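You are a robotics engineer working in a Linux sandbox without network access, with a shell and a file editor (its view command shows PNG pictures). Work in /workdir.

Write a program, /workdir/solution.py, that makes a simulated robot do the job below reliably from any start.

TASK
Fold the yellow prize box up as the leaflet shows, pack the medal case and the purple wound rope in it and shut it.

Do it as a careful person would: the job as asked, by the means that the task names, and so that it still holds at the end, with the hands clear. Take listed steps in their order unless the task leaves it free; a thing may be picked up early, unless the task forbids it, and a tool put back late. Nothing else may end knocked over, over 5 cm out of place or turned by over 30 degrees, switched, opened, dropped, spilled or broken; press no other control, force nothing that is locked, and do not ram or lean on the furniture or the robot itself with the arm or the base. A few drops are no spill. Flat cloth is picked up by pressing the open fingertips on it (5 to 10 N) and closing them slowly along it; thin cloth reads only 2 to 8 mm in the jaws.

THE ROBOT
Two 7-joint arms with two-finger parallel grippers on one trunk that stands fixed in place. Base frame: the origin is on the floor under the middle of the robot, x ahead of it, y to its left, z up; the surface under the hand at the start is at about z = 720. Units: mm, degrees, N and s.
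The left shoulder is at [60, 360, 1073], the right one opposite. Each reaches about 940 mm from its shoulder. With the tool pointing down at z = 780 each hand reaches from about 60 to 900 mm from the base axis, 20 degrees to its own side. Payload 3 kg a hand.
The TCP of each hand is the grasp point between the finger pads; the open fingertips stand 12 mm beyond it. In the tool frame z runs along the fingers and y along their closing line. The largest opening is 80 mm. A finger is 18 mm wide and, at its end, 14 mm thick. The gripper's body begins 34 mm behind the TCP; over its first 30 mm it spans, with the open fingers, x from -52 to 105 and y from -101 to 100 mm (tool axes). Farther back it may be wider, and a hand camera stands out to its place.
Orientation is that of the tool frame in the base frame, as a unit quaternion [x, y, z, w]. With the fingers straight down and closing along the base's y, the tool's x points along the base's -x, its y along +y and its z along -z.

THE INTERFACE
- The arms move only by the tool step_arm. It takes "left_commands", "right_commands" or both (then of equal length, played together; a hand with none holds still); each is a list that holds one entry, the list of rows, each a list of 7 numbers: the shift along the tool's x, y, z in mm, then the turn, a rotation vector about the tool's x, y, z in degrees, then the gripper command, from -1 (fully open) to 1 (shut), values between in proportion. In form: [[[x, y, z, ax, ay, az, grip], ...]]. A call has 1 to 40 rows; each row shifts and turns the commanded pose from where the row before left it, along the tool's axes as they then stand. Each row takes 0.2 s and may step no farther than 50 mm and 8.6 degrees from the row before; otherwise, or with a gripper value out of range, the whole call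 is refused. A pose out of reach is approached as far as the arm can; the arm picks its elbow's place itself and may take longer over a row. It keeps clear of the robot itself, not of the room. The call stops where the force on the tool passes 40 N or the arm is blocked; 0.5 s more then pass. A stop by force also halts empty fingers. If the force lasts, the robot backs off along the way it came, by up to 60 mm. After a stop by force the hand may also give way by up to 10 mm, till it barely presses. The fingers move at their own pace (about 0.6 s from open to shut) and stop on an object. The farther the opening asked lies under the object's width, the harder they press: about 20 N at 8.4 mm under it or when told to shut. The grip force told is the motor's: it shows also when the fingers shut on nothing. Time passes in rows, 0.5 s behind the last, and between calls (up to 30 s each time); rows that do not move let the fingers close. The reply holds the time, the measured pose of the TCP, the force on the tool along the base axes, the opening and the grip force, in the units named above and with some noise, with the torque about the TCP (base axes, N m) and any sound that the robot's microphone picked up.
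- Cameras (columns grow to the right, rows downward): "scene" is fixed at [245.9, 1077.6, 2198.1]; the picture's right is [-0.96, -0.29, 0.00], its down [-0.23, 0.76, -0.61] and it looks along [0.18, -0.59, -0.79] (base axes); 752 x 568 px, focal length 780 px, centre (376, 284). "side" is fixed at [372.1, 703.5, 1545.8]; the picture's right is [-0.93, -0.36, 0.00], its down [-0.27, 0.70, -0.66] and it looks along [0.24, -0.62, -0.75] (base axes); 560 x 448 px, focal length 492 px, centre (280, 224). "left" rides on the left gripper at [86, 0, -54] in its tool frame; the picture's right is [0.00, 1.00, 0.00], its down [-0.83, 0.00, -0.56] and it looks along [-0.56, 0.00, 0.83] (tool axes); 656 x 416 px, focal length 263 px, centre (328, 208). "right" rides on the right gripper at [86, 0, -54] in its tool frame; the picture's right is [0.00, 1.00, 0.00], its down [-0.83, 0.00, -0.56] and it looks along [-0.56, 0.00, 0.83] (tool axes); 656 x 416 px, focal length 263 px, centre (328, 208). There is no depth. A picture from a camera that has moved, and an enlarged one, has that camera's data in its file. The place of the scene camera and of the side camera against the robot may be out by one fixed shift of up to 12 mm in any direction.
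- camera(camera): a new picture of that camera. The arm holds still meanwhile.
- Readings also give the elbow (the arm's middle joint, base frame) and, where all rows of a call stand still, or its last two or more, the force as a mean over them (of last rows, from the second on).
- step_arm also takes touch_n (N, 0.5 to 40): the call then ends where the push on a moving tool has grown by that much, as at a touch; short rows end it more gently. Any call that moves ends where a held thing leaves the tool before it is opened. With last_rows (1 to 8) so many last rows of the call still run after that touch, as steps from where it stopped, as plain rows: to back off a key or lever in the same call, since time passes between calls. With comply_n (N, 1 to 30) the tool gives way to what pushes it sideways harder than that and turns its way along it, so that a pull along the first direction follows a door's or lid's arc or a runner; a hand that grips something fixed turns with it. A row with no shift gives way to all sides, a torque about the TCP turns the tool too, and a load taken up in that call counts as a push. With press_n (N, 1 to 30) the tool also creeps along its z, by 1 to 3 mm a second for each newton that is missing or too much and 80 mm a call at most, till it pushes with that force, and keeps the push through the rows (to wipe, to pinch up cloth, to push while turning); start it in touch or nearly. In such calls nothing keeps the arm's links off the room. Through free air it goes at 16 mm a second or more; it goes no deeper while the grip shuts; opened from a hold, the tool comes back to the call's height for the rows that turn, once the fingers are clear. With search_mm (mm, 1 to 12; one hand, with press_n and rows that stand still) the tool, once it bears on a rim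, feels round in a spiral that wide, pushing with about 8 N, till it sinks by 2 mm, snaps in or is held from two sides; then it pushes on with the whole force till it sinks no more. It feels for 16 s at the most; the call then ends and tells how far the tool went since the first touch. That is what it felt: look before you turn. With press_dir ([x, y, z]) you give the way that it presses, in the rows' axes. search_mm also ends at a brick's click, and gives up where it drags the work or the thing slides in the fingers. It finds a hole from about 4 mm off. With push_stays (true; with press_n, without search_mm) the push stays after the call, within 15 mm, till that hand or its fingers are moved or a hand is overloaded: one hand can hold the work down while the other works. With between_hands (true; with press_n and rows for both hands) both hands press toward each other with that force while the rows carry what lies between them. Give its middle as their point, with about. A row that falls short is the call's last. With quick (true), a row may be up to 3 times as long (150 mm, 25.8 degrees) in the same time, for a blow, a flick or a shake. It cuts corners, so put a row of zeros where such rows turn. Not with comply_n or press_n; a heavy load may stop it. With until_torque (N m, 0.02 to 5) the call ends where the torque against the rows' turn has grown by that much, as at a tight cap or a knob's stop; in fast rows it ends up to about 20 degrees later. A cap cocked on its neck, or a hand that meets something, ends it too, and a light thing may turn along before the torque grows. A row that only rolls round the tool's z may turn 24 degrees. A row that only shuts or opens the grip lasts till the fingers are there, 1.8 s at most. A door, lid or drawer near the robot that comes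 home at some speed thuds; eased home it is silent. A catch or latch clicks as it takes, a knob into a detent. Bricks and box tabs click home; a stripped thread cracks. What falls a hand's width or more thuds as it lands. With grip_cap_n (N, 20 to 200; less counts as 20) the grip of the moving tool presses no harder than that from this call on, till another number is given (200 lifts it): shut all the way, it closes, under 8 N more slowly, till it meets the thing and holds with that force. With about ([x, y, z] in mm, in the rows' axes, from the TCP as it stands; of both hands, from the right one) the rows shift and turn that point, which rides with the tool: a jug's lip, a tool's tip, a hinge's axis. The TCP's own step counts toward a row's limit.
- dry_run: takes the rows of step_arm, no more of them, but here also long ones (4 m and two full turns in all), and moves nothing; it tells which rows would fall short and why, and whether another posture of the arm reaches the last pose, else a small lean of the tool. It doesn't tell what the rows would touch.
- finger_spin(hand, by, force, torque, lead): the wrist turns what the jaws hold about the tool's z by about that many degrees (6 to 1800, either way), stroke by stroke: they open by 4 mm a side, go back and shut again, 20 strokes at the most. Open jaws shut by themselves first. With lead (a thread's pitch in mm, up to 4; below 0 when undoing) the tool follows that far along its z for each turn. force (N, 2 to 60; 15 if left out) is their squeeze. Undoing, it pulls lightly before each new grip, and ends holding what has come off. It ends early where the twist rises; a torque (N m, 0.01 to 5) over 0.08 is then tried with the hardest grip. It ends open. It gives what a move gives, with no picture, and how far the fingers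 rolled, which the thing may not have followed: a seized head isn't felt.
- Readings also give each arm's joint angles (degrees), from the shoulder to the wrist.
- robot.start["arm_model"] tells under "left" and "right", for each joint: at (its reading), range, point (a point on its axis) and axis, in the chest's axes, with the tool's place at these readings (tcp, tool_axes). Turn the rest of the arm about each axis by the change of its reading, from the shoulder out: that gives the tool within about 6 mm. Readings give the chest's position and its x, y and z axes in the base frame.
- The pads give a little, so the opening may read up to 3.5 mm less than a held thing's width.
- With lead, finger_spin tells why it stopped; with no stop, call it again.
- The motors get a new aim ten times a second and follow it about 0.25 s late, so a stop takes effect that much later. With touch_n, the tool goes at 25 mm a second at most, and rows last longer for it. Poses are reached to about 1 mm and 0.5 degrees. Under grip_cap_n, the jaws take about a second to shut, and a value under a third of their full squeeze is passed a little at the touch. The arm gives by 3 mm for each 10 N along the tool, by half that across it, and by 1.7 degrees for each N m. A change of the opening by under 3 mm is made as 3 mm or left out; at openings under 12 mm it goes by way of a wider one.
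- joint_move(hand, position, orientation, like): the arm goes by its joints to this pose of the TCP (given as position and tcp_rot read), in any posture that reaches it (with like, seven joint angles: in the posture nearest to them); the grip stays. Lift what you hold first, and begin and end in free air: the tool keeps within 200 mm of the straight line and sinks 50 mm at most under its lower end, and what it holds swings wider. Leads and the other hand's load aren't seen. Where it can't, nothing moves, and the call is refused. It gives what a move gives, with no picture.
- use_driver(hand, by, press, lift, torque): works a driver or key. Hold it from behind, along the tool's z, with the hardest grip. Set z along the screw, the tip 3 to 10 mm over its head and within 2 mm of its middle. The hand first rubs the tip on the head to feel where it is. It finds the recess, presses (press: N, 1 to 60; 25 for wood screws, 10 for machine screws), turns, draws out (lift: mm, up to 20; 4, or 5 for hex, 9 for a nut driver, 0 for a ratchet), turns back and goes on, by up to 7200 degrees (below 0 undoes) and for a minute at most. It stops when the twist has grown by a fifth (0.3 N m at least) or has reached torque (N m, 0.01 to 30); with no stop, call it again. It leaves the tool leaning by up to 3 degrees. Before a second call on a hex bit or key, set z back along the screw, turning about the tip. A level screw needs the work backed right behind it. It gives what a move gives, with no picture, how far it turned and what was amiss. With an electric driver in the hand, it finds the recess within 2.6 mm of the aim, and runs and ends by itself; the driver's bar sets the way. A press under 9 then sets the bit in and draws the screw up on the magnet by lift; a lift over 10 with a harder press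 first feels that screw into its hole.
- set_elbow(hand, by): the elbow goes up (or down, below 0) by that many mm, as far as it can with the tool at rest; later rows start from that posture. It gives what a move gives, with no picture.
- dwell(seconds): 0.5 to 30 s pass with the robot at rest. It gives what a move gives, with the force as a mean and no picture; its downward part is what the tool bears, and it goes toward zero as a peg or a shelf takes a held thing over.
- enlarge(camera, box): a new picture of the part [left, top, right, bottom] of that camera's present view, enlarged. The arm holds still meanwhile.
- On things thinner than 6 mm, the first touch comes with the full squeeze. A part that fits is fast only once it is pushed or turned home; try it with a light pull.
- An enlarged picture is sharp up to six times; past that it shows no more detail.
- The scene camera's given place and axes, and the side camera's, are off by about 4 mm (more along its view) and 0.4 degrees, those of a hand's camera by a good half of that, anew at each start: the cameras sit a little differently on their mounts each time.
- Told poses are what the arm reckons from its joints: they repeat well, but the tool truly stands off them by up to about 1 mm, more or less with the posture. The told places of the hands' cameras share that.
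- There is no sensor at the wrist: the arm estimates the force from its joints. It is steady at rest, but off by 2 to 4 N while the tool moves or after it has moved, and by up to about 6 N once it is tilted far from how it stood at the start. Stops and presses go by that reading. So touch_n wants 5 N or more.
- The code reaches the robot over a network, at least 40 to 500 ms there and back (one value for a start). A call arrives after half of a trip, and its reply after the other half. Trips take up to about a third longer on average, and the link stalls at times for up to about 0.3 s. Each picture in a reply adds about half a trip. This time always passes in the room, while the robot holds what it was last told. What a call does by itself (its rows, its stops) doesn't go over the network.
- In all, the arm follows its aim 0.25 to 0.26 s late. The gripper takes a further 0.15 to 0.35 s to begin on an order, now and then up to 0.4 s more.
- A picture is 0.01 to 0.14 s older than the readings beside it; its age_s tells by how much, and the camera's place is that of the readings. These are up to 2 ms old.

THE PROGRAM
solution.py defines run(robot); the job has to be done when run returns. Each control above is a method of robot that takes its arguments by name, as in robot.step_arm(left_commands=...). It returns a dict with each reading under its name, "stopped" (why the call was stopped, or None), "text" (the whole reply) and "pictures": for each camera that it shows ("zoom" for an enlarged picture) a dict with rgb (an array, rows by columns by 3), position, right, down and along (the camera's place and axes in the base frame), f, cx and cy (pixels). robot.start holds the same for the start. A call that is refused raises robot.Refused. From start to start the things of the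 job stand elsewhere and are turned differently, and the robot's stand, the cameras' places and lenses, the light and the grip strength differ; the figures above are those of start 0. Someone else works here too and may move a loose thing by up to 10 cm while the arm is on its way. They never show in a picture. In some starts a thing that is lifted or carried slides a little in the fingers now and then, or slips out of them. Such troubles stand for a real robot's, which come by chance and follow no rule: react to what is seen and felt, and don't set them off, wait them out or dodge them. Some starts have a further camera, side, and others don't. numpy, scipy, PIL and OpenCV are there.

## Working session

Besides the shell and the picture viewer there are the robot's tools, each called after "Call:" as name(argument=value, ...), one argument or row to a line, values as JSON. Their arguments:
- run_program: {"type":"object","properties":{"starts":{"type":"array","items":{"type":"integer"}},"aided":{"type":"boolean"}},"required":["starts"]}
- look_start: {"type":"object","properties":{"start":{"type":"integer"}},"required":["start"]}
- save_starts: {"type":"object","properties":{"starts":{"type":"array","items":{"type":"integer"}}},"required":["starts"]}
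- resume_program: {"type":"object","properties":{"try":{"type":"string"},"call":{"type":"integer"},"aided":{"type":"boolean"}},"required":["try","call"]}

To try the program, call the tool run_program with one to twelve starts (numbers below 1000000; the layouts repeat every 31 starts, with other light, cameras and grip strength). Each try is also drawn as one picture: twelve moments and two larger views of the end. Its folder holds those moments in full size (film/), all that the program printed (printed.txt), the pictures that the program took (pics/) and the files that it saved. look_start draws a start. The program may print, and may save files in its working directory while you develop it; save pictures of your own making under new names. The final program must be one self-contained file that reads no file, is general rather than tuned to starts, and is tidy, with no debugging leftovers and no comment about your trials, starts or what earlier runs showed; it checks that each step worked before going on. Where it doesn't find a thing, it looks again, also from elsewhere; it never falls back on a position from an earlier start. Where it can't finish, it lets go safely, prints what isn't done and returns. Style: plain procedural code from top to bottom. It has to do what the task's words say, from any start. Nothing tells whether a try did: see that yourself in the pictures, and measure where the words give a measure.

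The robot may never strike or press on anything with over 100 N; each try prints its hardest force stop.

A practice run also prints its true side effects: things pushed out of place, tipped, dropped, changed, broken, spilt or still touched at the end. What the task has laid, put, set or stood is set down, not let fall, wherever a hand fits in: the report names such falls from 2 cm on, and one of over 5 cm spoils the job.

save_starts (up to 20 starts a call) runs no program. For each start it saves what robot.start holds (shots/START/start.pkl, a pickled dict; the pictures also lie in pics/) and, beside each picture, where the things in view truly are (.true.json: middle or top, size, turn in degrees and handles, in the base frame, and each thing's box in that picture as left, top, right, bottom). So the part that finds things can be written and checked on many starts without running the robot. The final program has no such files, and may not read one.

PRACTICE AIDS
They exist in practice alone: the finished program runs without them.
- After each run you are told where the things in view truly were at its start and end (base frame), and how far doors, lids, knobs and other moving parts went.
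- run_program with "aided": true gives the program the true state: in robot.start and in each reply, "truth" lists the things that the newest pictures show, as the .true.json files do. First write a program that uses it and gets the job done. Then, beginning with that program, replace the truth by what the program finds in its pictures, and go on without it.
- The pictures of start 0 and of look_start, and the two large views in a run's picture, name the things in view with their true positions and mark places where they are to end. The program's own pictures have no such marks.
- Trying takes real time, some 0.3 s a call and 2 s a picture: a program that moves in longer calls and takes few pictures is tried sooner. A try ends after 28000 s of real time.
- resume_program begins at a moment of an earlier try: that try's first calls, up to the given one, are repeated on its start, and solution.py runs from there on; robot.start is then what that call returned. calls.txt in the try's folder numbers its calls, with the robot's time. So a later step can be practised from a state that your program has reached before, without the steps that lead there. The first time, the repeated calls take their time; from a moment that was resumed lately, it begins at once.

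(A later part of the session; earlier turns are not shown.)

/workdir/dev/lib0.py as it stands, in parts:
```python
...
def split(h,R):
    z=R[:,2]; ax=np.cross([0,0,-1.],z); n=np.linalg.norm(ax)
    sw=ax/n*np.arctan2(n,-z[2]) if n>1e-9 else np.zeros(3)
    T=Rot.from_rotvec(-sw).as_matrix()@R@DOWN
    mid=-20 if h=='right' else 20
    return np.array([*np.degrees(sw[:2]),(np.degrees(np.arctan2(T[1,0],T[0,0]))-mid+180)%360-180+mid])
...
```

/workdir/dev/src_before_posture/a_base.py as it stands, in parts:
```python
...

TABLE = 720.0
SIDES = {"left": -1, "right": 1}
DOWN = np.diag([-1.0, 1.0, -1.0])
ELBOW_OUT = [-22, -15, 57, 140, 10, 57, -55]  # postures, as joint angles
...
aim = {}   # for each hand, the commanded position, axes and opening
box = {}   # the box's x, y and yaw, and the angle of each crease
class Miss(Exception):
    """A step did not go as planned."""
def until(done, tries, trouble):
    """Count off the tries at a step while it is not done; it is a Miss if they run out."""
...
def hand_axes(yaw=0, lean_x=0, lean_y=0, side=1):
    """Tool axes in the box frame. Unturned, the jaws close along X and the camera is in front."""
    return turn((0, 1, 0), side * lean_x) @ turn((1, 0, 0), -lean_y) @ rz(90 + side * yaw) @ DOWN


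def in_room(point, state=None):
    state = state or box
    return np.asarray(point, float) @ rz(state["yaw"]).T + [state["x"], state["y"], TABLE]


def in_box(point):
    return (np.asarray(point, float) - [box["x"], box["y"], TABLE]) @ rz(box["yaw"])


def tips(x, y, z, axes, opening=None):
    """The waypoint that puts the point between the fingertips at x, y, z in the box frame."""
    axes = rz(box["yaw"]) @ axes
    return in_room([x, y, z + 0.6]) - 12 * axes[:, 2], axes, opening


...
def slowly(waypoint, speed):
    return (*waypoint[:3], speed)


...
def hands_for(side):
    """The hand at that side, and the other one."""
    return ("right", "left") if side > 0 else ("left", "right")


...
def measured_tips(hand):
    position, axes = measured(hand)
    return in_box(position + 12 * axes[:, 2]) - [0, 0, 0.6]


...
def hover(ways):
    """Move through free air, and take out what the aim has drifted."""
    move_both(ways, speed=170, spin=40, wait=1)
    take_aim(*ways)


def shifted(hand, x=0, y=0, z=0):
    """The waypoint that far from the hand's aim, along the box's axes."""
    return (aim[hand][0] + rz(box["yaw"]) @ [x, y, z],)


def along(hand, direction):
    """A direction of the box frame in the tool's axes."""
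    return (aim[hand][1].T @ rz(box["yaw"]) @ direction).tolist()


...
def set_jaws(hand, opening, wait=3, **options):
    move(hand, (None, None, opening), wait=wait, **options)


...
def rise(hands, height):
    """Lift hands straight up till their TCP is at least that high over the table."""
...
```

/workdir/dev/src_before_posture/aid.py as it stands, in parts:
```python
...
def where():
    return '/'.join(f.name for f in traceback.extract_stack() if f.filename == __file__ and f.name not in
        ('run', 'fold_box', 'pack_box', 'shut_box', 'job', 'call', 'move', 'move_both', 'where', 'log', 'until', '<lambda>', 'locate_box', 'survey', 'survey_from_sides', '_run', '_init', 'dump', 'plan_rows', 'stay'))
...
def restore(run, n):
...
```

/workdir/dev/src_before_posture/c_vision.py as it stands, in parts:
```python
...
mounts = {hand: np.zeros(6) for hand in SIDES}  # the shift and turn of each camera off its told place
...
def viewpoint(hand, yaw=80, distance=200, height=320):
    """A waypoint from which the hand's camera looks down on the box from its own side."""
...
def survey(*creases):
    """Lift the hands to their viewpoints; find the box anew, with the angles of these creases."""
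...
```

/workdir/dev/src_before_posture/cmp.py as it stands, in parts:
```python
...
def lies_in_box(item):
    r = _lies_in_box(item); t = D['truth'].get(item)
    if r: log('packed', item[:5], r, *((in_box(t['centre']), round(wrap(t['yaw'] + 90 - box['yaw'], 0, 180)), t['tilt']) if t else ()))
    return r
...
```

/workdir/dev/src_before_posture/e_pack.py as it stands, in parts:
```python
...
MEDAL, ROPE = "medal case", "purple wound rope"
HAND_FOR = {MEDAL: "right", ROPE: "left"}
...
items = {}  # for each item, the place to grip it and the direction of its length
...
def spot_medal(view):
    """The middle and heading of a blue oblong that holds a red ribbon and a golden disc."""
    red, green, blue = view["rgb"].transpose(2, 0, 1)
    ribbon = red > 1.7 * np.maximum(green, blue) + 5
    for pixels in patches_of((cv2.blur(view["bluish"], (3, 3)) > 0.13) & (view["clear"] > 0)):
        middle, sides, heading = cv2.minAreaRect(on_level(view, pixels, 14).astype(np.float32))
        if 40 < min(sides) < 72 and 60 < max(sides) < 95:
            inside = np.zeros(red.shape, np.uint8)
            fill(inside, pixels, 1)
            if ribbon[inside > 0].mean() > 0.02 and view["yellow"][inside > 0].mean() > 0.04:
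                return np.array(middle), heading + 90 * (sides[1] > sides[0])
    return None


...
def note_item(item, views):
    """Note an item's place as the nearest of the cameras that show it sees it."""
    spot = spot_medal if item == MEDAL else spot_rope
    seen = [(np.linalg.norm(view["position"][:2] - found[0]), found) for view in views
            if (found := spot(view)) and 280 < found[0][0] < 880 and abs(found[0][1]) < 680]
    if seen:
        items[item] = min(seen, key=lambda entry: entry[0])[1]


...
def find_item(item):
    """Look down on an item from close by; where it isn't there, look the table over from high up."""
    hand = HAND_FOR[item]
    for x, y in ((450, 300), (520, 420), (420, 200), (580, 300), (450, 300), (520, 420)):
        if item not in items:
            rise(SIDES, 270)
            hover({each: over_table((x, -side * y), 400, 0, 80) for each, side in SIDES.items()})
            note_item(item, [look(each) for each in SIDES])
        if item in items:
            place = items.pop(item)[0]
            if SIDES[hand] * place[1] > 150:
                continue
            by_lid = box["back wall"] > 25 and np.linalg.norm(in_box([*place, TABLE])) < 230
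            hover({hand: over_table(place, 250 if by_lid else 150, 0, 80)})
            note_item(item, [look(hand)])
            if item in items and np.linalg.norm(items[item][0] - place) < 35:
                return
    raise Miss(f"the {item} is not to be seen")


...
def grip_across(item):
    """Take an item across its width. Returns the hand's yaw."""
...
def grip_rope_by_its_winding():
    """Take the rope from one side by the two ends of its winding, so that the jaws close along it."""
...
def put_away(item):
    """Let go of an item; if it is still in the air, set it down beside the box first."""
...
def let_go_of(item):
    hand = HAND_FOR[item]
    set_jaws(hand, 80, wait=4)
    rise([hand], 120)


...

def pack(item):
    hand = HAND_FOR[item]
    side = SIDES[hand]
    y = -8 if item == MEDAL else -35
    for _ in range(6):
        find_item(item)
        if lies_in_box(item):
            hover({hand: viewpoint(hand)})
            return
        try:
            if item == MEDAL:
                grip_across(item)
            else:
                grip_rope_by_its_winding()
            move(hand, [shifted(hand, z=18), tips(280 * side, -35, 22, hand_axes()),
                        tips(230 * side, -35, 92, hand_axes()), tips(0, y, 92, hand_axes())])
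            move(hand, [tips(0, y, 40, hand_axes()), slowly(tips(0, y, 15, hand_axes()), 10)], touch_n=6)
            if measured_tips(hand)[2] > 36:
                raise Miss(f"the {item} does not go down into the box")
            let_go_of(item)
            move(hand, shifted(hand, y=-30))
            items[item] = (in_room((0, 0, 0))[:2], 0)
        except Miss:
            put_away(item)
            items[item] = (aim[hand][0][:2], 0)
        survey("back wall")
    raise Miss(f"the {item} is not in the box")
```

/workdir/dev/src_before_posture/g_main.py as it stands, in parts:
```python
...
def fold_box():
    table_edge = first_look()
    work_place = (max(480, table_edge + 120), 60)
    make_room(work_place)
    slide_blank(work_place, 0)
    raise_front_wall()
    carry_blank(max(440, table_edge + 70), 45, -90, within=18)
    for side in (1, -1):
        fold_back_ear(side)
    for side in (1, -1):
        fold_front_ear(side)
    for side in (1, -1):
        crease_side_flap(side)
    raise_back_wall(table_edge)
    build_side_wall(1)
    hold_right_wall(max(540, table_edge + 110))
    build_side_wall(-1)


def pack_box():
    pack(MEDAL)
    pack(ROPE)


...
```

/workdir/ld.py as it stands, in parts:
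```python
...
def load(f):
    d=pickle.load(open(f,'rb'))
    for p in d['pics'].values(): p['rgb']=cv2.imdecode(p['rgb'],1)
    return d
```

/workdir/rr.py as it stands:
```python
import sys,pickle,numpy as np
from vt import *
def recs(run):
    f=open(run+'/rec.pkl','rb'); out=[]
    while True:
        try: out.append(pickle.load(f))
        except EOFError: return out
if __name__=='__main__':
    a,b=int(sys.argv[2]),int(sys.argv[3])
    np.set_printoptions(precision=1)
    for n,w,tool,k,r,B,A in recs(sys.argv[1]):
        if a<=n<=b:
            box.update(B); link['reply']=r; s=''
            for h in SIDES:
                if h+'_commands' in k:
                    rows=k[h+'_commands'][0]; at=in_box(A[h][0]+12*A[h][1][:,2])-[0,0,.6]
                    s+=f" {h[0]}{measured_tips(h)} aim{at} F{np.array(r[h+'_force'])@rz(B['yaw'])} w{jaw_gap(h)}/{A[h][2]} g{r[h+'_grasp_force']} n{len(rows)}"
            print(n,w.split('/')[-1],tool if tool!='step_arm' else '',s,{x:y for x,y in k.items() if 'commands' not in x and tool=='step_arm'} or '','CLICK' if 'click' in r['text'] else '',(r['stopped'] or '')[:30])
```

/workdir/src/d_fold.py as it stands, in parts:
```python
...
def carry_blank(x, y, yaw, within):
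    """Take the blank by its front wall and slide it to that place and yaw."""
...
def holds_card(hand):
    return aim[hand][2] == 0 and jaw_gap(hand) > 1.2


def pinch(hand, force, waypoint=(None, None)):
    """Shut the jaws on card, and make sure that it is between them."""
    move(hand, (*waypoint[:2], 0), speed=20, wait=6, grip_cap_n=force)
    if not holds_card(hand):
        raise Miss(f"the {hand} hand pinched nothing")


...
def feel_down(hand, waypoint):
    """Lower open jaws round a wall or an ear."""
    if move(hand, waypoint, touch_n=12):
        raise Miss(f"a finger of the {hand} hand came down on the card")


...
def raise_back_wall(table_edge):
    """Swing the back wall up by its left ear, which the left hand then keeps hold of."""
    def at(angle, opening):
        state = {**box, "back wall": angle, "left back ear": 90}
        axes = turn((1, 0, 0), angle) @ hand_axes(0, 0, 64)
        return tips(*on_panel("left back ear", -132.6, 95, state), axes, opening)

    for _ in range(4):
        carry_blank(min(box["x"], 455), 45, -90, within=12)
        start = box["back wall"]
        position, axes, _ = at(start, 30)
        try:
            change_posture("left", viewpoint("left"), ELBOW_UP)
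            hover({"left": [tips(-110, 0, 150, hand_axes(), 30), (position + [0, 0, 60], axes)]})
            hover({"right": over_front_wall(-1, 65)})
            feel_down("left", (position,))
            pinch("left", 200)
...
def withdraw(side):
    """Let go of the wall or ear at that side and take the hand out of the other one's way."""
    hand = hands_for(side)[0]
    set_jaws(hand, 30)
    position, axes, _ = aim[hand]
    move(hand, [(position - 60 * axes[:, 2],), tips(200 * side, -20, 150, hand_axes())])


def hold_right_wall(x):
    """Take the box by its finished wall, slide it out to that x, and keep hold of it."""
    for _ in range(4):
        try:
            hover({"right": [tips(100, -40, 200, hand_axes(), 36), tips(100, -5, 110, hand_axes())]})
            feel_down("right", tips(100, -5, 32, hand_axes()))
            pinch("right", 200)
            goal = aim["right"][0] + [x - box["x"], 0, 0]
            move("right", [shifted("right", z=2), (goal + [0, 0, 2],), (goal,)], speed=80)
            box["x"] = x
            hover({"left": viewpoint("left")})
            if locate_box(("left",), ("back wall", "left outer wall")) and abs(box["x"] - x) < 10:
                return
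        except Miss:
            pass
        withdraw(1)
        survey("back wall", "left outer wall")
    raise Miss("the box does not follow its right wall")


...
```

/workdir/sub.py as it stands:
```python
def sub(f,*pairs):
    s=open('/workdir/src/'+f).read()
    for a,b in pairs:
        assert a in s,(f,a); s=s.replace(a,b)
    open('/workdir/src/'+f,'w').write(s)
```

```bash
cd /workdir; W=150 ./lg runs/118_*
```

```text
== runs/118_start147
 325   665 d1 pack/find_item/note_item medal [ 601. -310.] 0 err[-0.9  0. ] 0.1 z728.0 tilt0
 330   678    >> pack/set_jaws heard: thud
 331   680    MISS pack dropped on purpose l[-196.2  -11.3  320.3] q[-25 -13  38 133  10  58 -73] r[150.1 -35.   91.5] q[ -2  23  29 134 -24  28  47]
 339   689 d2 pack (537,42,-90) bw90 0.75 0.74 err(-0.3,-1.0,0.1)  
 341   694 d3 pack/find_item/note_item medal [ 503. -107.] 180 err[-1.8  0.1] -0.1 z728.0 tilt0
 343   697    MISS pack/grip_across a finger came down on the medal case l[-197.4  -13.1  319.8] q[-25 -13  38 133  10  58 -73] r[147.4 -35.   67.5] q
 351   706 d4 pack (538,43,-89) bw90 0.74 0.75 err(0.3,-0.7,0.3)  
 353   711 d5 pack/find_item/note_item medal [ 503. -107.] 0 err[-2.   0.3] 0.0 z728.0 tilt0
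 355   714    MISS pack/grip_across a finger came down on the medal case l[-196.2  -13.4  320.5] q[-25 -14  38 133  10  58 -73] r[146.7 -34.1  66.3] q
 363   724 d6 pack (537,45,-89) bw89 0.75 0.73 err(-0.2,-0.8,0.4)  
 365   729 d7 pack/find_item/note_item medal [ 503. -107.] 0 err[-1.6  0.4] 0.1 z728.0 tilt0
 367   732    MISS pack/grip_across a finger came down on the medal case l[-195.   -11.9  320.1] q[-25 -13  38 133  10  58 -73] r[150.3 -35.3  66.3] q
 375   741 d8 pack (537,45,-89) bw90 0.7 0.69 err(0.2,-0.9,0.5)  
 377   746 d9 pack/find_item/note_item medal [ 503. -107.] 180 err[-1.7  0.3] -0.0 z728.0 tilt0
 379   749    MISS pack/grip_across a finger came down on the medal case l[-195.7  -13.3  320. ] q[-25 -14  38 133  10  58 -73] r[149.4 -35.   66.3] q
 387   758 d10 pack (537,48,-90) bw90 0.78 0.76 err(0.0,-0.4,0.4)  
 389   763 d11 pack/find_item/note_item medal [ 503. -107.] 0 err[-2.   0.2] 0.3 z728.0 tilt0
 391   766    MISS pack/grip_across a finger came down on the medal case l[-194.1  -13.1  320.1] q[-25 -14  38 133  10  58 -73] r[151.7 -33.8  66.1] q
 399   775 d12 pack (537,50,-89) bw90 0.72 0.72 err(0.2,-0.7,0.6)  
 399   775    MISS pack the medal case is not in the box l[-195.   -11.3  320. ] q[-25 -14  37 134  10  58 -74] r[199.4 -16.5 320.2] q[-26  -8  49 128
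 399   775 FAILED the medal case is not in the box
```

```bash
cd /workdir; python3 - <<'E'
import glob,pickle,numpy as np,os,collections
from rr import recs
cnt=collections.Counter(); N=0
for d in sorted(glob.glob('runs/*/rec.pkl')):
    d=os.path.dirname(d)
    try: R=recs(d)
    except Exception as e: continue
    if any('pack' in r[1] for r in R): N+=1
    for n,w,tool,k,r,B,A in R:
        if r.get('stopped') and 'left the tool' in r['stopped']:
            key=w.split('/')[-1]; cnt[key]+=1
            if key not in ('latch_side_wall','fold_wing','roll_side_wall','tuck_lid_in'): print(d[5:],n,w.split('/')[-2:],[len(v[0]) for kk,v in k.items() if 'commands' in kk],r['stopped'][:60])
print(N,cnt)
E
cat handshape.py | head -40
```

```text
113_start153 238 ['crease_side_flap'] [6, 6] stopped in row 6 (right hand): the held thing left the tool;
30 Counter({'fold_wing': 9, 'tuck_lid_in': 2, 'latch_side_wall': 1, 'crease_side_flap': 1})
import json,numpy as np,cv2
from PIL import Image
from scipy.spatial.transform import Rotation as Rot
run='runs/005_start12/pics/'
cam=np.array(json.load(open(run+'000_scene.json'))['position'])
P=np.array([560,-200,930.]);d=cam-P; d/=np.linalg.norm(d)
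z=np.array([0,0,-1.]); z-=d*(z@d); z/=np.linalg.norm(z)
R=np.stack([-d,np.cross(z,-d),z],1)
out=[]
for f in ('003','007'):
    j=json.load(open(run+f+'_zoom.json'));im=np.array(Image.open(run+f+'_zoom.png').convert('RGB'))
    s=4
    A,Z=np.meshgrid(np.arange(-120,120,1/s),np.arange(-220,30,1/s))
    Q=P+A[...,None]*R[:,1]+Z[...,None]*R[:,2]-j['position']
    dd=Q@np.array(j['along']);u=j['cx']+j['f']*(Q@np.array(j['right']))/dd;v=j['cy']+j['f']*(Q@np.array(j['down']))/dd
    o=cv2.remap(im,u.astype('f4')-.5,v.astype('f4')-.5,cv2.INTER_CUBIC)
    for a in range(-120,120,20):
        cv2.line(o,((a+120)*s,0),((a+120)*s,1000),(0,255,0),1);cv2.putText(o,str(a),((a+120)*s+2,995),0,.5,(255,0,0))
    for a in range(-220,30,20):
        cv2.line(o,(0,(a+220)*s),(1000,(a+220)*s),(0,255,0),1);cv2.putText(o,str(a),(2,(a+220)*s-2),0,.5,(255,0,0))
    out.append(o)
Image.fromarray(np.hstack(out)).save('pics/hand.png')
```

```bash
cd /workdir; python3 - <<'E'
from sub import sub
sub('e_pack.py',
('''def pack(item):
    hand = HAND_FOR[item]
    side = SIDES[hand]
    y = -8 if item == MEDAL else -35
    for _ in range(6):
        find_item(item)
        if lies_in_box(item):
            hover({hand: viewpoint(hand)})
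            return
        try:
            if item == MEDAL:
                grip_across(item)
            else:
                grip_rope_by_its_winding()
            move(hand, [shifted(hand, z=18), tips(280 * side, -35, 22, hand_axes()),
                        tips(230 * side, -35, 92, hand_axes()), tips(0, y, 92, hand_axes())])
            move(hand, [tips(0, y, 40, hand_axes()), slowly(tips(0, y, 15, hand_axes()), 10)], touch_n=6)
            if measured_tips(hand)[2] > 36:
                raise Miss(f"the {item} does not go down into the box")
            let_go_of(item)
            move(hand, shifted(hand, y=-30))
            items[item] = (in_room((0, 0, 0))[:2], 0)
        except Miss:
            put_away(item)
            items[item] = (aim[hand][0][:2], 0)
        survey("back wall")
''','''def drag_off_wall(item):
    """Slide an item that lies at or on a wall under the fingertips: into the box, or clear of it."""
    hand = HAND_FOR[item]
    x, y, _ = in_box([*items[item][0], TABLE])
    inside = abs(x) < 95
    goal = (0, -8) if inside else (290 * np.sign(x), -35)
    axes = hand_axes(0, 0 if inside else 22, 0, np.sign(x) or 1)
    hover({hand: tips(x, min(y, 10), 110, axes, 0)})
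    if move(hand, tips(x, min(y, 10), 10, axes), touch_n=6):
        move(hand, shifted(hand, goal[0] - x, goal[1] - min(y, 10)), speed=40,
             press_n=5, press_dir=along(hand, [0, 0, -1.0]))
    items[item] = (aim[hand][0][:2], 0)
    rise([hand], 120)


def lay_in_box(item):
    hand = HAND_FOR[item]
    side = SIDES[hand]
    y = -8 if item == MEDAL else -35
    if item == MEDAL:
        grip_across(item)
    else:
        grip_rope_by_its_winding()
    move(hand, [shifted(hand, z=18), tips(280 * side, -35, 22, hand_axes()),
                tips(230 * side, -35, 92, hand_axes()), tips(0, y, 92, hand_axes())])
    move(hand, [tips(0, y, 40, hand_axes()), slowly(tips(0, y, 15, hand_axes()), 10)], touch_n=6)
    if measured_tips(hand)[2] > 36:
        raise Miss(f"the {item} does not go down into the box")
    let_go_of(item)
    move(hand, shifted(hand, y=-30))
    items[item] = (in_room((0, 0, 0))[:2], 0)


def pack(item):
    hand = HAND_FOR[item]
    for _ in range(8):
        find_item(item)
        if lies_in_box(item):
            hover({hand: viewpoint(hand)})
            return
        try:
            if abs(in_box([*items[item][0], TABLE])[0]) < 235:
                drag_off_wall(item)
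            else:
                lay_in_box(item)
        except Miss:
            put_away(item)
            items[item] = (aim[hand][0][:2], 0)
        survey("back wall")
'''))
E
cat > src/t1.py <<'E'
_move = move
def move(hand, way, **o):
    if where().endswith('lay_in_box') and isinstance(way, list) and len(way) == 4 and DROPS[hand]:
        x = DROPS[hand].pop(0)
        _move(hand, way[:3] + [tips(x * SIDES[hand], -35 + (27 * (230 - x) / 230 if hand == 'right' else 0), 92, hand_axes())])
        set_jaws(hand, 80, wait=4); set_jaws(hand, 0, wait=4)
        raise Miss('dropped on purpose')
    return _move(hand, way, **o)
def job(robot):
    d = pickle.load(open('/workdir/runs/113_start147/d027.pkl','rb'))
    restore('113_start147', 323); box.update(d['found']); mounts.update(d['mounts'])
    items.update({MEDAL: (np.array([600., -310]), 0), ROPE: (np.array([610., 405]), 0)})
    pack_box()
DROPS = {'right': [150, 112], 'left': [175, 120]}
E
./b src/aid.py src/cmp.py src/t1.py
```

```text
(no output)
```

Call:
resume_program(
  try="113_start147",
  call=323,
  aided=true,
)

```text
start 147: the program ran to its end; ended at 759 s after 62 calls; force stops 0; side effects: pz medal was dropped, not set down; medal case was let fall 9 cm into its place; picture: runs/119_start147/film.png
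truly, at the start (base frame, mm): yellow prize box middle [469.0, -86.0, 721.0], turned -97.0 degrees; medal case middle [515.0, -404.0, 728.0], turned -7.0 degrees; yellow prize box inside top [473.0, -86.0, 723.0], turned -97.0 degrees; purple wound rope middle [712.0, 203.0, 736.0], turned -144.0 degrees; yellow prize box left inner wall middle [496.0, 123.0, 721.0], turned to 0.0 degrees (shut 90.0, open 0.0); yellow prize box left wall top middle [491.0, 87.0, 721.0], turned to 0.0 degrees (shut 90.0, open 0.0); yellow prize box right inner wall middle [442.0, -294.0, 721.0], turned to 0.0 degrees (shut 90.0, open 0.0); yellow prize box right wall top middle [447.0, -258.0, 721.0], turned to 0.0 degrees (shut 90.0, open 0.0); yellow prize box left outer wall middle [486.0, 50.0, 721.0], turned to -0.0 degrees (shut 90.0, open 0.0); yellow prize box right outer wall middle [451.0, -222.0, 721.0], turned to -0.0 degrees (shut 90.0, open 0.0); yellow prize box left back ear middle [572.0, 27.0, 721.0], turned to 0.0 degrees (shut 90.0, open 0.0); yellow prize box right front ear middle [366.0, -198.0, 721.0], turned to -0.0 degrees (shut 90.0, open 0.0); yellow prize box right back ear middle [540.0, -220.0, 721.0], turned to 0.0 degrees (shut 90.0, open 0.0); yellow prize box left lid wing middle [659.0, 8.0, 721.0], turned to 0.0 degrees (shut 90.0, open 0.0); yellow prize box left front ear middle [398.0, 49.0, 721.0], turned to -0.0 degrees (shut 90.0, open 0.0); yellow prize box right lid wing middle [629.0, -224.0, 721.0], turned to 0.0 degrees (shut 90.0, open 0.0)
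truly, at the end (base frame, mm): yellow prize box middle [538.0, 44.0, 721.0], turned -90.0 degrees; medal case middle [537.0, -160.0, 728.0], turned -78.0 degrees; yellow prize box inside top [542.0, 44.0, 723.0], turned -90.0 degrees; purple wound rope middle [617.0, 406.0, 736.0], turned -91.0 degrees; yellow prize box left lid wing middle [594.0, 161.0, 842.0], turned to 0.4 degrees (shut 90.0, open 0.0); scrap tray middle [509.0, 570.0, 737.0], turned -90.0 degrees; yellow prize box tuck flap middle [595.0, 44.0, 926.0], turned to 0.0 degrees (shut 90.0, open 0.0); yellow prize box left wall top middle [538.0, 144.0, 789.0], turned to 89.6 degrees (shut 90.0, open 0.0)
truly, parts that move: yellow prize box left inner wall turns from 90 (shut) to 0 (open) degrees: 0 at the start, 0 to 89.8 on the way, 89.8 at the end; yellow prize box left wall top turns from 90 (shut) to 0 (open) degrees: 0 at the start, 0 to 89.6 on the way, 89.6 at the end; yellow prize box right inner wall turns from 90 (shut) to 0 (open) degrees: 0 at the start, 0 to 92.7 on the way, 92.7 at the end; yellow prize box right wall top turns from 90 (shut) to 0 (open) degrees: 0 at the start, 0 to 86.7 on the way, 86.7 at the end; yellow prize box left outer wall turns from 90 (shut) to 0 (open) degrees: -0 at the start, -0 to 89.6 on the way, 89.6 at the end; yellow prize box right outer wall turns from 90 (shut) to 0 (open) degrees: -0 at the start, -0 to 89.6 on the way, 89.6 at the end; yellow prize box left back ear turns from 90 (shut) to 0 (open) degrees: 0 at the start, 0 to 89.5 on the way, 89.5 at the end; yellow prize box right front ear turns from 90 (shut) to 0 (open) degrees: -0 at the start, -0 to 89.5 on the way, 89.5 at the end
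FAILED the medal case is not to be seen
```

```bash
cd /workdir; W=130 ./lg runs/119_*
```

```text
== runs/119_start147
 325   665 d1 pack/find_item/note_item medal [ 601. -309.] 180 err[-0.5 -0.6] -0.0 z728.0 tilt0
 330   678    >> pack/lay_in_box/set_jaws heard: thud
 331   680    MISS pack/lay_in_box dropped on purpose l[-196.4  -11.2  320.1] q[-25 -13  38 133  10  58 -73] r[150.8 -26.   92.2] 
 339   690 d2 pack (538,43,-90) bw89 0.98 err(0.3,0.2,-0.1)  
 341   693 d3 pack/find_item/note_item medal [ 512. -107.] 180 err[-1.4 -0.9] -0.1 z728.0 tilt0
 351   714 d4 pack (538,44,-90) bw89 0.96 err(0.3,0.5,-0.1)  
 353   717 d5 pack/find_item/note_item medal [ 503. -247.] 180 err[-0.7 -0.1] -0.4 z728.0 tilt0
 359   732    MISS pack/lay_in_box dropped on purpose l[-196.8  -14.6  319.9] q[-25 -13  38 133  10  58 -73] r[111.5 -21.2  92.6] 
 367   741 d6 pack (538,44,-90) bw89 0.99 err(0.1,0.2,0.1)  
 369   745 d7 pack/find_item/note_item medal unseen 
 373   749 d7 pack/find_item/note_item medal unseen 
 376   752 d7 pack/find_item/note_item medal unseen 
 379   754 d7 pack/find_item/note_item medal unseen 
 382   756 d7 pack/find_item/note_item medal unseen 
 385   758 d7 pack/find_item/note_item medal unseen 
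 385   758    MISS pack/find_item the medal case is not to be seen l[-377.   -18.1  400.9] q[-46 -20  34 127  12  70 -17] r[464.4 
 385   758 FAILED the medal case is not to be seen
```

```bash
cd /workdir; python3 - <<'E'
import pickle,cv2,numpy as np
o=[]
for n in (3,7):
    d=pickle.load(open(f'runs/119_start147/d{n:03d}.pkl','rb')); print(d['truth'].get('medal case'))
    o.append(cv2.imdecode(list(d['pics'].values())[0]['rgb'],1)[...,::-1])
cv2.imwrite('/tmp/o.png',np.hstack(o))
E
```

```text
{'name': 'medal case', 'centre': [511.0, -108.0, 728.0], 'size': [52.0, 70.0, 17.0], 'yaw': 90.0, 'tilt': 0, 'foot_top_z': [720.0, 737.0]}
{'name': 'medal case', 'centre': [537.0, -160.0, 728.0], 'size': [52.0, 70.0, 17.0], 'yaw': -78.0, 'tilt': 180, 'foot_top_z': [720.0, 737.0]}
```

View /tmp/o.png

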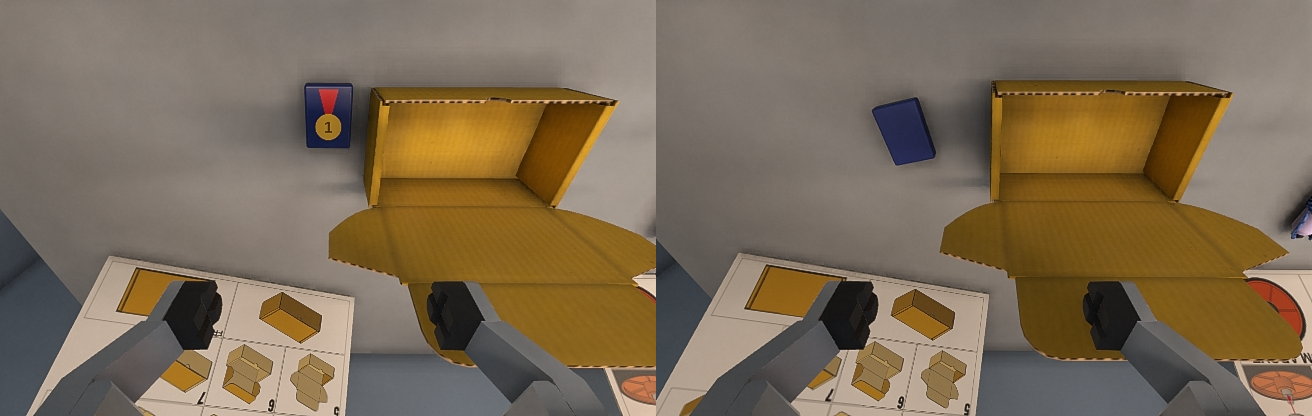

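```bash
cd /workdir; python3 - <<'E'
from sub import sub
sub('e_pack.py',
('''    """The middle and heading of a blue oblong that holds a red ribbon and a golden disc."""
''','''    """The middle and heading of a blue oblong that holds a red ribbon and a golden disc.

    Near where the case was last, a plain blue oblong will do: that is its underside.
    """
'''),
('''            if ribbon[inside > 0].mean() > 0.02 and view["yellow"][inside > 0].mean() > 0.04:
''','''            face = ribbon[inside > 0].mean() > 0.02 and view["yellow"][inside > 0].mean() > 0.04
            near = MEDAL in items and np.linalg.norm(items[MEDAL][0] - middle) < 150
            if face or near and len(pixels) > 0.9 * inside.sum():
'''),
('''    """Note an item's place as the nearest of the cameras that show it sees it."""''',
 '''    """Note an item's place as the nearest of the cameras that show it sees it; else forget it."""'''),
('''    if seen:
        items[item] = min''','''    items.pop(item, None)
    if seen:
        items[item] = min'''),
('''        if item in items:
            place = items.pop(item)[0]
            if SIDES[hand] * place[1] > 150:
                continue
''','''        if item in items and SIDES[hand] * items[item][0][1] > 150:
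            del items[item]
        if item in items:
            place = items[item][0]
'''),
)
E
./b src/aid.py src/cmp.py src/t1.py
```

```text
(no output)
```

Call:
resume_program(
  try="113_start147",
  call=323,
  aided=true,
)

```text
start 147: the program ran to its end; ended at 1044 s after 220 calls; force stops 0; side effects: pz rope was dropped, not set down; purple wound rope was let fall 9 cm into its place; picture: runs/120_start147/film.png
truly, at the start (base frame, mm): yellow prize box middle [469.0, -86.0, 721.0], turned -97.0 degrees; medal case middle [515.0, -404.0, 728.0], turned -7.0 degrees; yellow prize box inside top [473.0, -86.0, 723.0], turned -97.0 degrees; purple wound rope middle [712.0, 203.0, 736.0], turned -144.0 degrees; yellow prize box left inner wall middle [496.0, 123.0, 721.0], turned to 0.0 degrees (shut 90.0, open 0.0); yellow prize box left wall top middle [491.0, 87.0, 721.0], turned to 0.0 degrees (shut 90.0, open 0.0); yellow prize box right inner wall middle [442.0, -294.0, 721.0], turned to 0.0 degrees (shut 90.0, open 0.0); yellow prize box right wall top middle [447.0, -258.0, 721.0], turned to 0.0 degrees (shut 90.0, open 0.0); yellow prize box left outer wall middle [486.0, 50.0, 721.0], turned to -0.0 degrees (shut 90.0, open 0.0); yellow prize box right outer wall middle [451.0, -222.0, 721.0], turned to -0.0 degrees (shut 90.0, open 0.0); yellow prize box left back ear middle [572.0, 27.0, 721.0], turned to 0.0 degrees (shut 90.0, open 0.0); yellow prize box right front ear middle [366.0, -198.0, 721.0], turned to -0.0 degrees (shut 90.0, open 0.0); yellow prize box right back ear middle [540.0, -220.0, 721.0], turned to 0.0 degrees (shut 90.0, open 0.0); yellow prize box left lid wing middle [659.0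, 8.0, 721.0], turned to 0.0 degrees (shut 90.0, open 0.0); yellow prize box left front ear middle [398.0, 49.0, 721.0], turned to -0.0 degrees (shut 90.0, open 0.0); yellow prize box right lid wing middle [629.0, -224.0, 721.0], turned to 0.0 degrees (shut 90.0, open 0.0)
truly, at the end (base frame, mm): yellow prize box middle [539.0, 22.0, 721.0], turned -90.0 degrees; medal case middle [530.0, 34.0, 731.0], turned -90.0 degrees; yellow prize box inside top [543.0, 22.0, 723.0], turned -90.0 degrees; purple wound rope middle [536.0, 208.0, 736.0], turned 180.0 degrees; yellow prize box right lid wing middle [595.0, -95.0, 842.0], turned to 0.3 degrees (shut 90.0, open 0.0); yellow prize box left lid wing middle [595.0, 139.0, 842.0], turned to 0.3 degrees (shut 90.0, open 0.0); yellow prize box tuck flap middle [596.0, 22.0, 926.0], turned to 0.0 degrees (shut 90.0, open 0.0); yellow prize box right wall top middle [539.0, -78.0, 789.0], turned to 86.7 degrees (shut 90.0, open 0.0); yellow prize box left wall top middle [539.0, 122.0, 789.0], turned to 89.4 degrees (shut 90.0, open 0.0); yellow prize box lid middle [595.0, 22.0, 842.0], turned to 0.2 degrees (shut 90.0, open 0.0); yellow prize box left outer wall middle [539.0, 126.0, 755.0], turned to 89.6 degrees (shut 90.0, open 0.0); yellow prize box right outer wall middle [539.0, -81.0, 755.0], turned to 89.6 degrees (shut 90.0, open 0.0); yellow prize box right inner wall middle [539.0, -74.0, 756.0], turned to 92.7 degrees (shut 90.0, open 0.0); yellow prize box left inner wall middle [539.0, 118.0, 756.0], turned to 89.9 degrees (shut 90.0, open 0.0); yellow prize box left front ear middle [508.0, 122.0, 754.0], turned to 89.8 degrees (shut 90.0, open 0.0); yellow prize box right front ear middle [508.0, -78.0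, 754.0], turned to 89.5 degrees (shut 90.0, open 0.0)
truly, parts that move: yellow prize box left inner wall turns from 90 (shut) to 0 (open) degrees: 0 at the start, 0 to 89.9 on the way, 89.9 at the end; yellow prize box left wall top turns from 90 (shut) to 0 (open) degrees: 0 at the start, 0 to 89.6 on the way, 89.4 at the end; yellow prize box right inner wall turns from 90 (shut) to 0 (open) degrees: 0 at the start, 0 to 92.7 on the way, 92.7 at the end; yellow prize box right wall top turns from 90 (shut) to 0 (open) degrees: 0 at the start, 0 to 86.7 on the way, 86.7 at the end; yellow prize box left outer wall turns from 90 (shut) to 0 (open) degrees: -0 at the start, -0 to 89.6 on the way, 89.6 at the end; yellow prize box right outer wall turns from 90 (shut) to 0 (open) degrees: -0 at the start, -0 to 89.6 on the way, 89.6 at the end; yellow prize box left back ear turns from 90 (shut) to 0 (open) degrees: 0 at the start, 0 to 89.7 on the way, 89.7 at the end; yellow prize box right front ear turns from 90 (shut) to 0 (open) degrees: -0 at the start, -0 to 89.5 on the way, 89.5 at the end
FAILED the purple wound rope is not in the box
```

```bash
cd /workdir; W=130 ./lg runs/120_*
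```

```text
== runs/120_start147
 325   665 d1 pack/find_item/note_item medal [ 601. -309.] 180 err[-0.5 -0.6] -0.0 z728.0 tilt0
 330   678    >> pack/lay_in_box/set_jaws heard: thud
 331   680    MISS pack/lay_in_box dropped on purpose l[-196.4  -11.2  320.1] q[-25 -13  38 133  10  58 -73] r[150.2 -26.3  92. ] 
 339   690 d2 pack (538,44,-90) bw89 0.93 err(0.2,0.5,-0.2)  
 341   693 d3 pack/find_item/note_item medal [ 512. -107.] 180 err[-1.6 -0.3] -0.0 z728.0 tilt0
 351   713 d4 pack (537,43,-90) bw89 0.97 err(-0.1,0.3,-0.2)  
 353   717 d5 pack/find_item/note_item medal [ 502. -246.] 180 err[-1.2 -0.6] -0.0 z728.0 tilt0
 359   731    MISS pack/lay_in_box dropped on purpose l[-197.4  -14.1  319.6] q[-25 -13  38 133   9  58 -73] r[112.3 -21.   92.9] 
 367   740 d6 pack (538,45,-90) bw89 0.98 err(0.1,0.1,0.1)  
 369   744 d7 pack/find_item/note_item medal [ 512. -145.] 123 err[-0.7  2.3] -0.2 z728.0 tilt180
 371   746 d8 pack/find_item/note_item medal [ 512. -146.] 123 err[0.3 1.7] -0.4 z728.0 tilt180
 381   764 d9 pack (538,45,-90) bw89 0.97 err(0.1,0.1,0.2)  
 383   768 d10 pack/find_item/note_item medal [ 559. -173.] 123 err[ 0.5 -1.6] -0.3 z728.0 tilt180
 385   770 d11 pack/find_item/note_item medal [ 562. -172.] 123 err[0.6 1.5] -0.4 z728.0 tilt180
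 395   786 d12 pack (538,44,-90) bw89 0.98 err(0.1,-0.1,0.2)  
 397   789 d13 pack/find_item/note_item medal [ 559. -173.] 123 err[ 0.4 -1.2] -0.3 z728.0 tilt180
 399   791 d14 pack/find_item/note_item medal [ 561. -172.] 123 err[0.4 1.2] -0.4 z728.0 tilt180
 409   810 d15 pack (538,45,-90) bw89 0.95 err(0.3,0.3,0.2)  
 411   813 d16 pack/find_item/note_item medal [ 516. -245.] 122 err[0.6 0.5] 0.2 z728.0 tilt180
 425   843 d17 pack (537,45,-90) bw89 0.96 err(-0.2,-0.1,0.1)  
 427   846 d18 pack/find_item/note_item medal [531.  46.] 0 err[2.1 0.5] 0.3 z731.0 tilt180
 427   846 packed medal True [-0.4 -8.2 11. ] -90 180
 430   852 d19 pack/find_item/note_item purpl [611. 407.] -1 err[-0.5  0.7] -0.2 z736.0 tilt0
 437   871    MISS pack/lay_in_box dropped on purpose l[-175.5  -35.7   92.2] q[-21  18  34 143 -25  24  35] r[197.9 -15.1 319.7] 
 445   881 d20 pack (539,23,-90) bw89 0.9 err(-0.3,0.7,-0.0)  
 447   884 d21 pack/find_item/note_item purpl [537. 205.] -90 err[-1.2 -3.2] 0.3 z736.0 tilt0
 449   886 d22 pack/find_item/note_item purpl [537. 205.] -89 err[-1.4 -2.5] 0.8 z736.0 tilt0
 459   905 d23 pack (539,22,-90) bw89 0.94 err(-0.4,0.3,-0.0)  
 461   908 d24 pack/find_item/note_item purpl [535. 202.] -90 err[ 2.7 -3.5] 0.4 z736.0 tilt0
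 463   910 d25 pack/find_item/note_item purpl [537. 207.] -89 err[-1.9 -2. ] 0.6 z736.0 tilt0
 473   928 d26 pack (539,23,-90) bw89 0.9 err(-0.3,0.5,-0.0)  
 475   931 d27 pack/find_item/note_item purpl [536. 204.] -88 err[ 2.1 -3.8] 0.8 z736.0 tilt0
 477   933 d28 pack/find_item/note_item purpl [538. 208.] -88 err[-2.4 -1.9] 0.9 z736.0 tilt0
 487   951 d29 pack (538,22,-90) bw89 0.94 err(-0.6,0.3,0.0)  
 489   954 d30 pack/find_item/note_item purpl [536. 205.] -88 err[ 2.4 -3.3] 0.6 z736.0 tilt0
 491   956 d31 pack/find_item/note_item purpl [537. 209.] -88 err[-1.9 -1.8] 0.6 z736.0 tilt0
 501   974 d32 pack (538,22,-90) bw89 0.93 err(-0.6,0.3,-0.1)  
 503   978 d33 pack/find_item/note_item purpl [535. 206.] -89 err[ 2.1 -3.4] -0.2 z736.0 tilt0
 505   979 d34 pack/find_item/note_item purpl [537. 210.] -89 err[-1.7 -1.4] 0.2 z736.0 tilt0
 515   997 d35 pack (539,22,-90) bw89 0.95 err(-0.5,0.3,-0.0)  
 517  1001 d36 pack/find_item/note_item purpl [534. 207.] -90 err[ 2.2 -3. ] 0.5 z736.0 tilt0
 519  1003 d37 pack/find_item/note_item purpl [536. 211.] -89 err[-1.9 -1.3] 0.7 z736.0 tilt0
 529  1020 d38 pack (538,23,-90) bw89 0.93 err(-0.6,0.4,-0.1)  
 531  1024 d39 pack/find_item/note_item purpl [533. 210.] -89 err[ 2.  -3.7] 0.7 z736.0 tilt0
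 533  1026 d40 pack/find_item/note_item purpl [535. 214.] -89 err[-1.8 -2. ] 0.8 z736.0 tilt0
 543  1043 d41 pack (538,22,-90) bw89 0.94 err(-0.7,0.1,-0.0)  
 543  1043    MISS pack the purple wound rope is not in the box l[-197.1  -14.7  319.8] q[-25 -13  40 132  10  58 -70] r[196.6 -14
 543  1043 FAILED the purple wound rope is not in the box
```

```bash
cd /workdir; python3 rr.py runs/120_start147 340 470 | grep -E "drag_off" | cut -c1-170; python3 - <<'E'
import pickle,cv2,numpy as np
o=[]
for n in (22,25):
    d=pickle.load(open(f'/workdir/runs/120_start147/d{n:03d}.pkl','rb'))
    o.append(cv2.imdecode(list(d['pics'].values())[0]['rgb'],1)[...,::-1][:260,100:560])
print(d['truth'].get('purple wound rope'))
cv2.imwrite('/tmp/o.png',cv2.resize(np.hstack(o),None,fx=1.4,fy=1.4))
E
```

```text
343 drag_off_wall   r[149.5 -26.3  21.7] aim[150.2 -26.3  10. ] F[ 0.9 -2.3  0.3] w0.0/0 g32.5 n5 {'touch_n': 6}  stopped in row 5 (right hand):
344 drag_off_wall   r[289.2 -35.3  21.5] aim[289.3 -35.   21.7] F[-2.1  1.2  4.1] w0.0/0 g32.2 n18 {'press_n': 5, 'press_dir': [0.0, -0.37300184721678015, 0.9278305998256
373 drag_off_wall   r[190.9 -25.6  21.5] aim[190.9 -25.7  10. ] F[ 0.6 -2.1 -1.1] w0.0/0 g32.6 n5 {'touch_n': 6}  stopped in row 5 (right hand):
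374 drag_off_wall   r[289.3 -35.3   4.8] aim[290.  -34.9  21.5] F[-4.5 -1.3  6. ] w0.0/0 g32.6 n13 {'press_n': 5, 'press_dir': [-0.0011528831084610812, -0.376992776466773
387 drag_off_wall   r[215.9  10.6  89.5] aim[216.3  10.   10. ] F[ 0.8 -1.9 -0.6] w0.0/0 g32.5 n5 {'touch_n': 6}  stopped in row 2 (right hand):
388 drag_off_wall   r[289.2 -34.4  66.6] aim[289.7 -34.4  89.5] F[ 0.  -1.1 -2.5] w0.0/0 g31.8 n11 {'press_n': 5, 'press_dir': [0.0058905121322933365, -0.3769927764667735
401 drag_off_wall   r[216.1  10.3  21.6] aim[216.  10.  10.] F[-0.7  0.1 -1.5] w0.0/0 g32.7 n5 {'touch_n': 6}  stopped in row 5 (right hand):
402 drag_off_wall   r[289.2 -35.   21.6] aim[290.1 -34.7  21.6] F[-0.9 -0.4  4.4] w0.0/0 g32.3 n11 {'press_n': 5, 'press_dir': [-0.0039263195352389185, -0.373000355847697
451 drag_off_wall   l[-182.4   -1.5   37. ] aim[-182.6   -1.3   10. ] F[ 0.1 -1.9  4.6] w0.0/0 g32.7 n5 {'touch_n': 6}  stopped in row 5 (left hand): 
452 drag_off_wall   l[-289.3  -34.3   28.1] aim[-289.8  -35.2   37. ] F[1.6 0.1 0.7] w0.0/0 g32.4 n15 {'press_n': 5, 'press_dir': [0.0, 0.37117929693163804, 0.92856121474
465 drag_off_wall   l[-185.    -2.3   37.3] aim[-184.4   -1.7   10. ] F[ 0.1 -2.4  2.9] w0.0/0 g30.6 n5 {'touch_n': 6}  stopped in row 4 (left hand): 
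466 drag_off_wall   l[-290.   -35.3   30.2] aim[-290.6  -35.6   37.3] F[ 1.1 -2.   2.4] w0.0/0 g30.5 n14 {'press_n': 5, 'press_dir': [-0.0012034837054903445, 0.3730039812
{'name': 'purple wound rope', 'centre': [539.0, 200.0, 736.0], 'size': [57.0, 144.0, 33.0], 'yaw': 180.0, 'tilt': 0, 'foot_top_z': [720.0, 753.0]}
```

View /tmp/o.png

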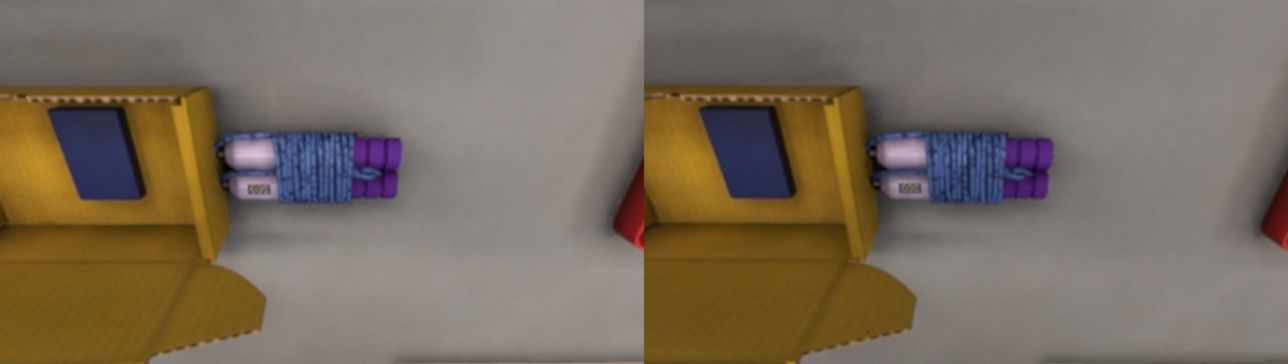

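```bash
cd /workdir; python3 - <<'E'
from sub import sub
import re
s=open('src/e_pack.py').read()
a=s.index('def drag_off_wall'); b=s.index('def lay_in_box')
s=s[:a]+'''def clear_wall_of(item):
    """An item that lies across a wall is pushed in; from one that lies beside it, the box is drawn away."""
    hand = HAND_FOR[item]
    x, y, _ = in_box([*items[item][0], TABLE])
    side = 1 if x > 0 else -1
    if abs(x) < 105:
        y = np.clip(y, -35, 10)
        hover({hand: [tips(210 * side, y, 170, hand_axes(), 0), tips(210 * side, y, 73, hand_axes())]})
        move(hand, tips(85 * side, y, 73, hand_axes()), speed=40)
    else:
        hover({hand: viewpoint(hand)})
        slide_by_wall(-side, *in_room((x - 250 * side, 0, 0))[:2])
        withdraw(-side)


'''+s[b:]
s=s.replace("                drag_off_wall(item)\n","                clear_wall_of(item)\n")
s=s.replace('''        except Miss:
            put_away(item)
            items[item] = (aim[hand][0][:2], 0)
        survey("back wall")
    raise Miss(f"the {item} is not in the box")
''','''        except Miss:
            if holds_card(other):
                withdraw(SIDES[other])
            put_away(item)
            items[item] = (aim[hand][0][:2], 0)
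        survey("back wall")
    raise Miss(f"the {item} is not in the box")


def centre_box():
    for _ in until(lambda: abs(box["y"] - MIDDLE_Y) < 25, 4, "the box does not slide back between the hands"):
        side = 1 if box["y"] > MIDDLE_Y else -1
        try:
            slide_by_wall(side, box["x"], MIDDLE_Y)
        except Miss:
            pass
        withdraw(side)
        survey("back wall")
''')
s=s.replace('''def pack(item):
    hand = HAND_FOR[item]
''','''def pack(item):
    hand, other = hands_for(SIDES[HAND_FOR[item]])
''')
open('src/e_pack.py','w').write(s)
sub('d_fold.py',
('''def hold_right_wall(x):
    """Take the box by its finished wall, slide it out to that x, and keep hold of it."""
    for _ in range(4):
        try:
            hover({"right": [tips(100, -40, 200, hand_axes(), 36), tips(100, -5, 110, hand_axes())]})
            feel_down("right", tips(100, -5, 32, hand_axes()))
            pinch("right", 200)
            goal = aim["right"][0] + [x - box["x"], 0, 0]
            move("right", [shifted("right", z=2), (goal + [0, 0, 2],), (goal,)], speed=80)
            box["x"] = x
''','''def slide_by_wall(side, x, y):
    """Take the box by the finished wall at that side, slide it to that place, and keep hold of it."""
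    hand = hands_for(side)[0]
    hover({hand: [tips(100 * side, -40, 200, hand_axes(), 36), tips(100 * side, -5, 110, hand_axes())]})
    feel_down(hand, tips(100 * side, -5, 32, hand_axes()))
    pinch(hand, 200)
    goal = aim[hand][0] + [x - box["x"], y - box["y"], 0]
    move(hand, [shifted(hand, z=2), (goal + [0, 0, 2],), (goal,)], speed=80)
    box.update(x=x, y=y)


def hold_right_wall(x):
    """Slide the box out to that x, and make sure that it has come along."""
    for _ in range(4):
        try:
            slide_by_wall(1, x, box["y"])
'''),
('carry_blank(min(box["x"], 455), 45, -90','carry_blank(min(box["x"], 455), MIDDLE_Y, -90'))
sub('g_main.py',('table_edge + 70), 45, -90','table_edge + 70), MIDDLE_Y, -90'),
('''    pack(MEDAL)
    pack(ROPE)
''','''    for item in (MEDAL, ROPE):
        pack(item)
        centre_box()
'''))
sub('a_base.py',('TABLE = 720.0\n','TABLE = 720.0\nMIDDLE_Y = 45.0  # where the box is worked on, between the hands\n'))
E
sed -i "s/^DROPS = .*/DROPS = {'right': [140], 'left': [175, 60]}/" src/t1.py; sed -i 's/^    pack_box()/    pack_box(); shut_box()/' src/t1.py
./b src/aid.py src/cmp.py src/t1.py
```

```text
(no output)
```

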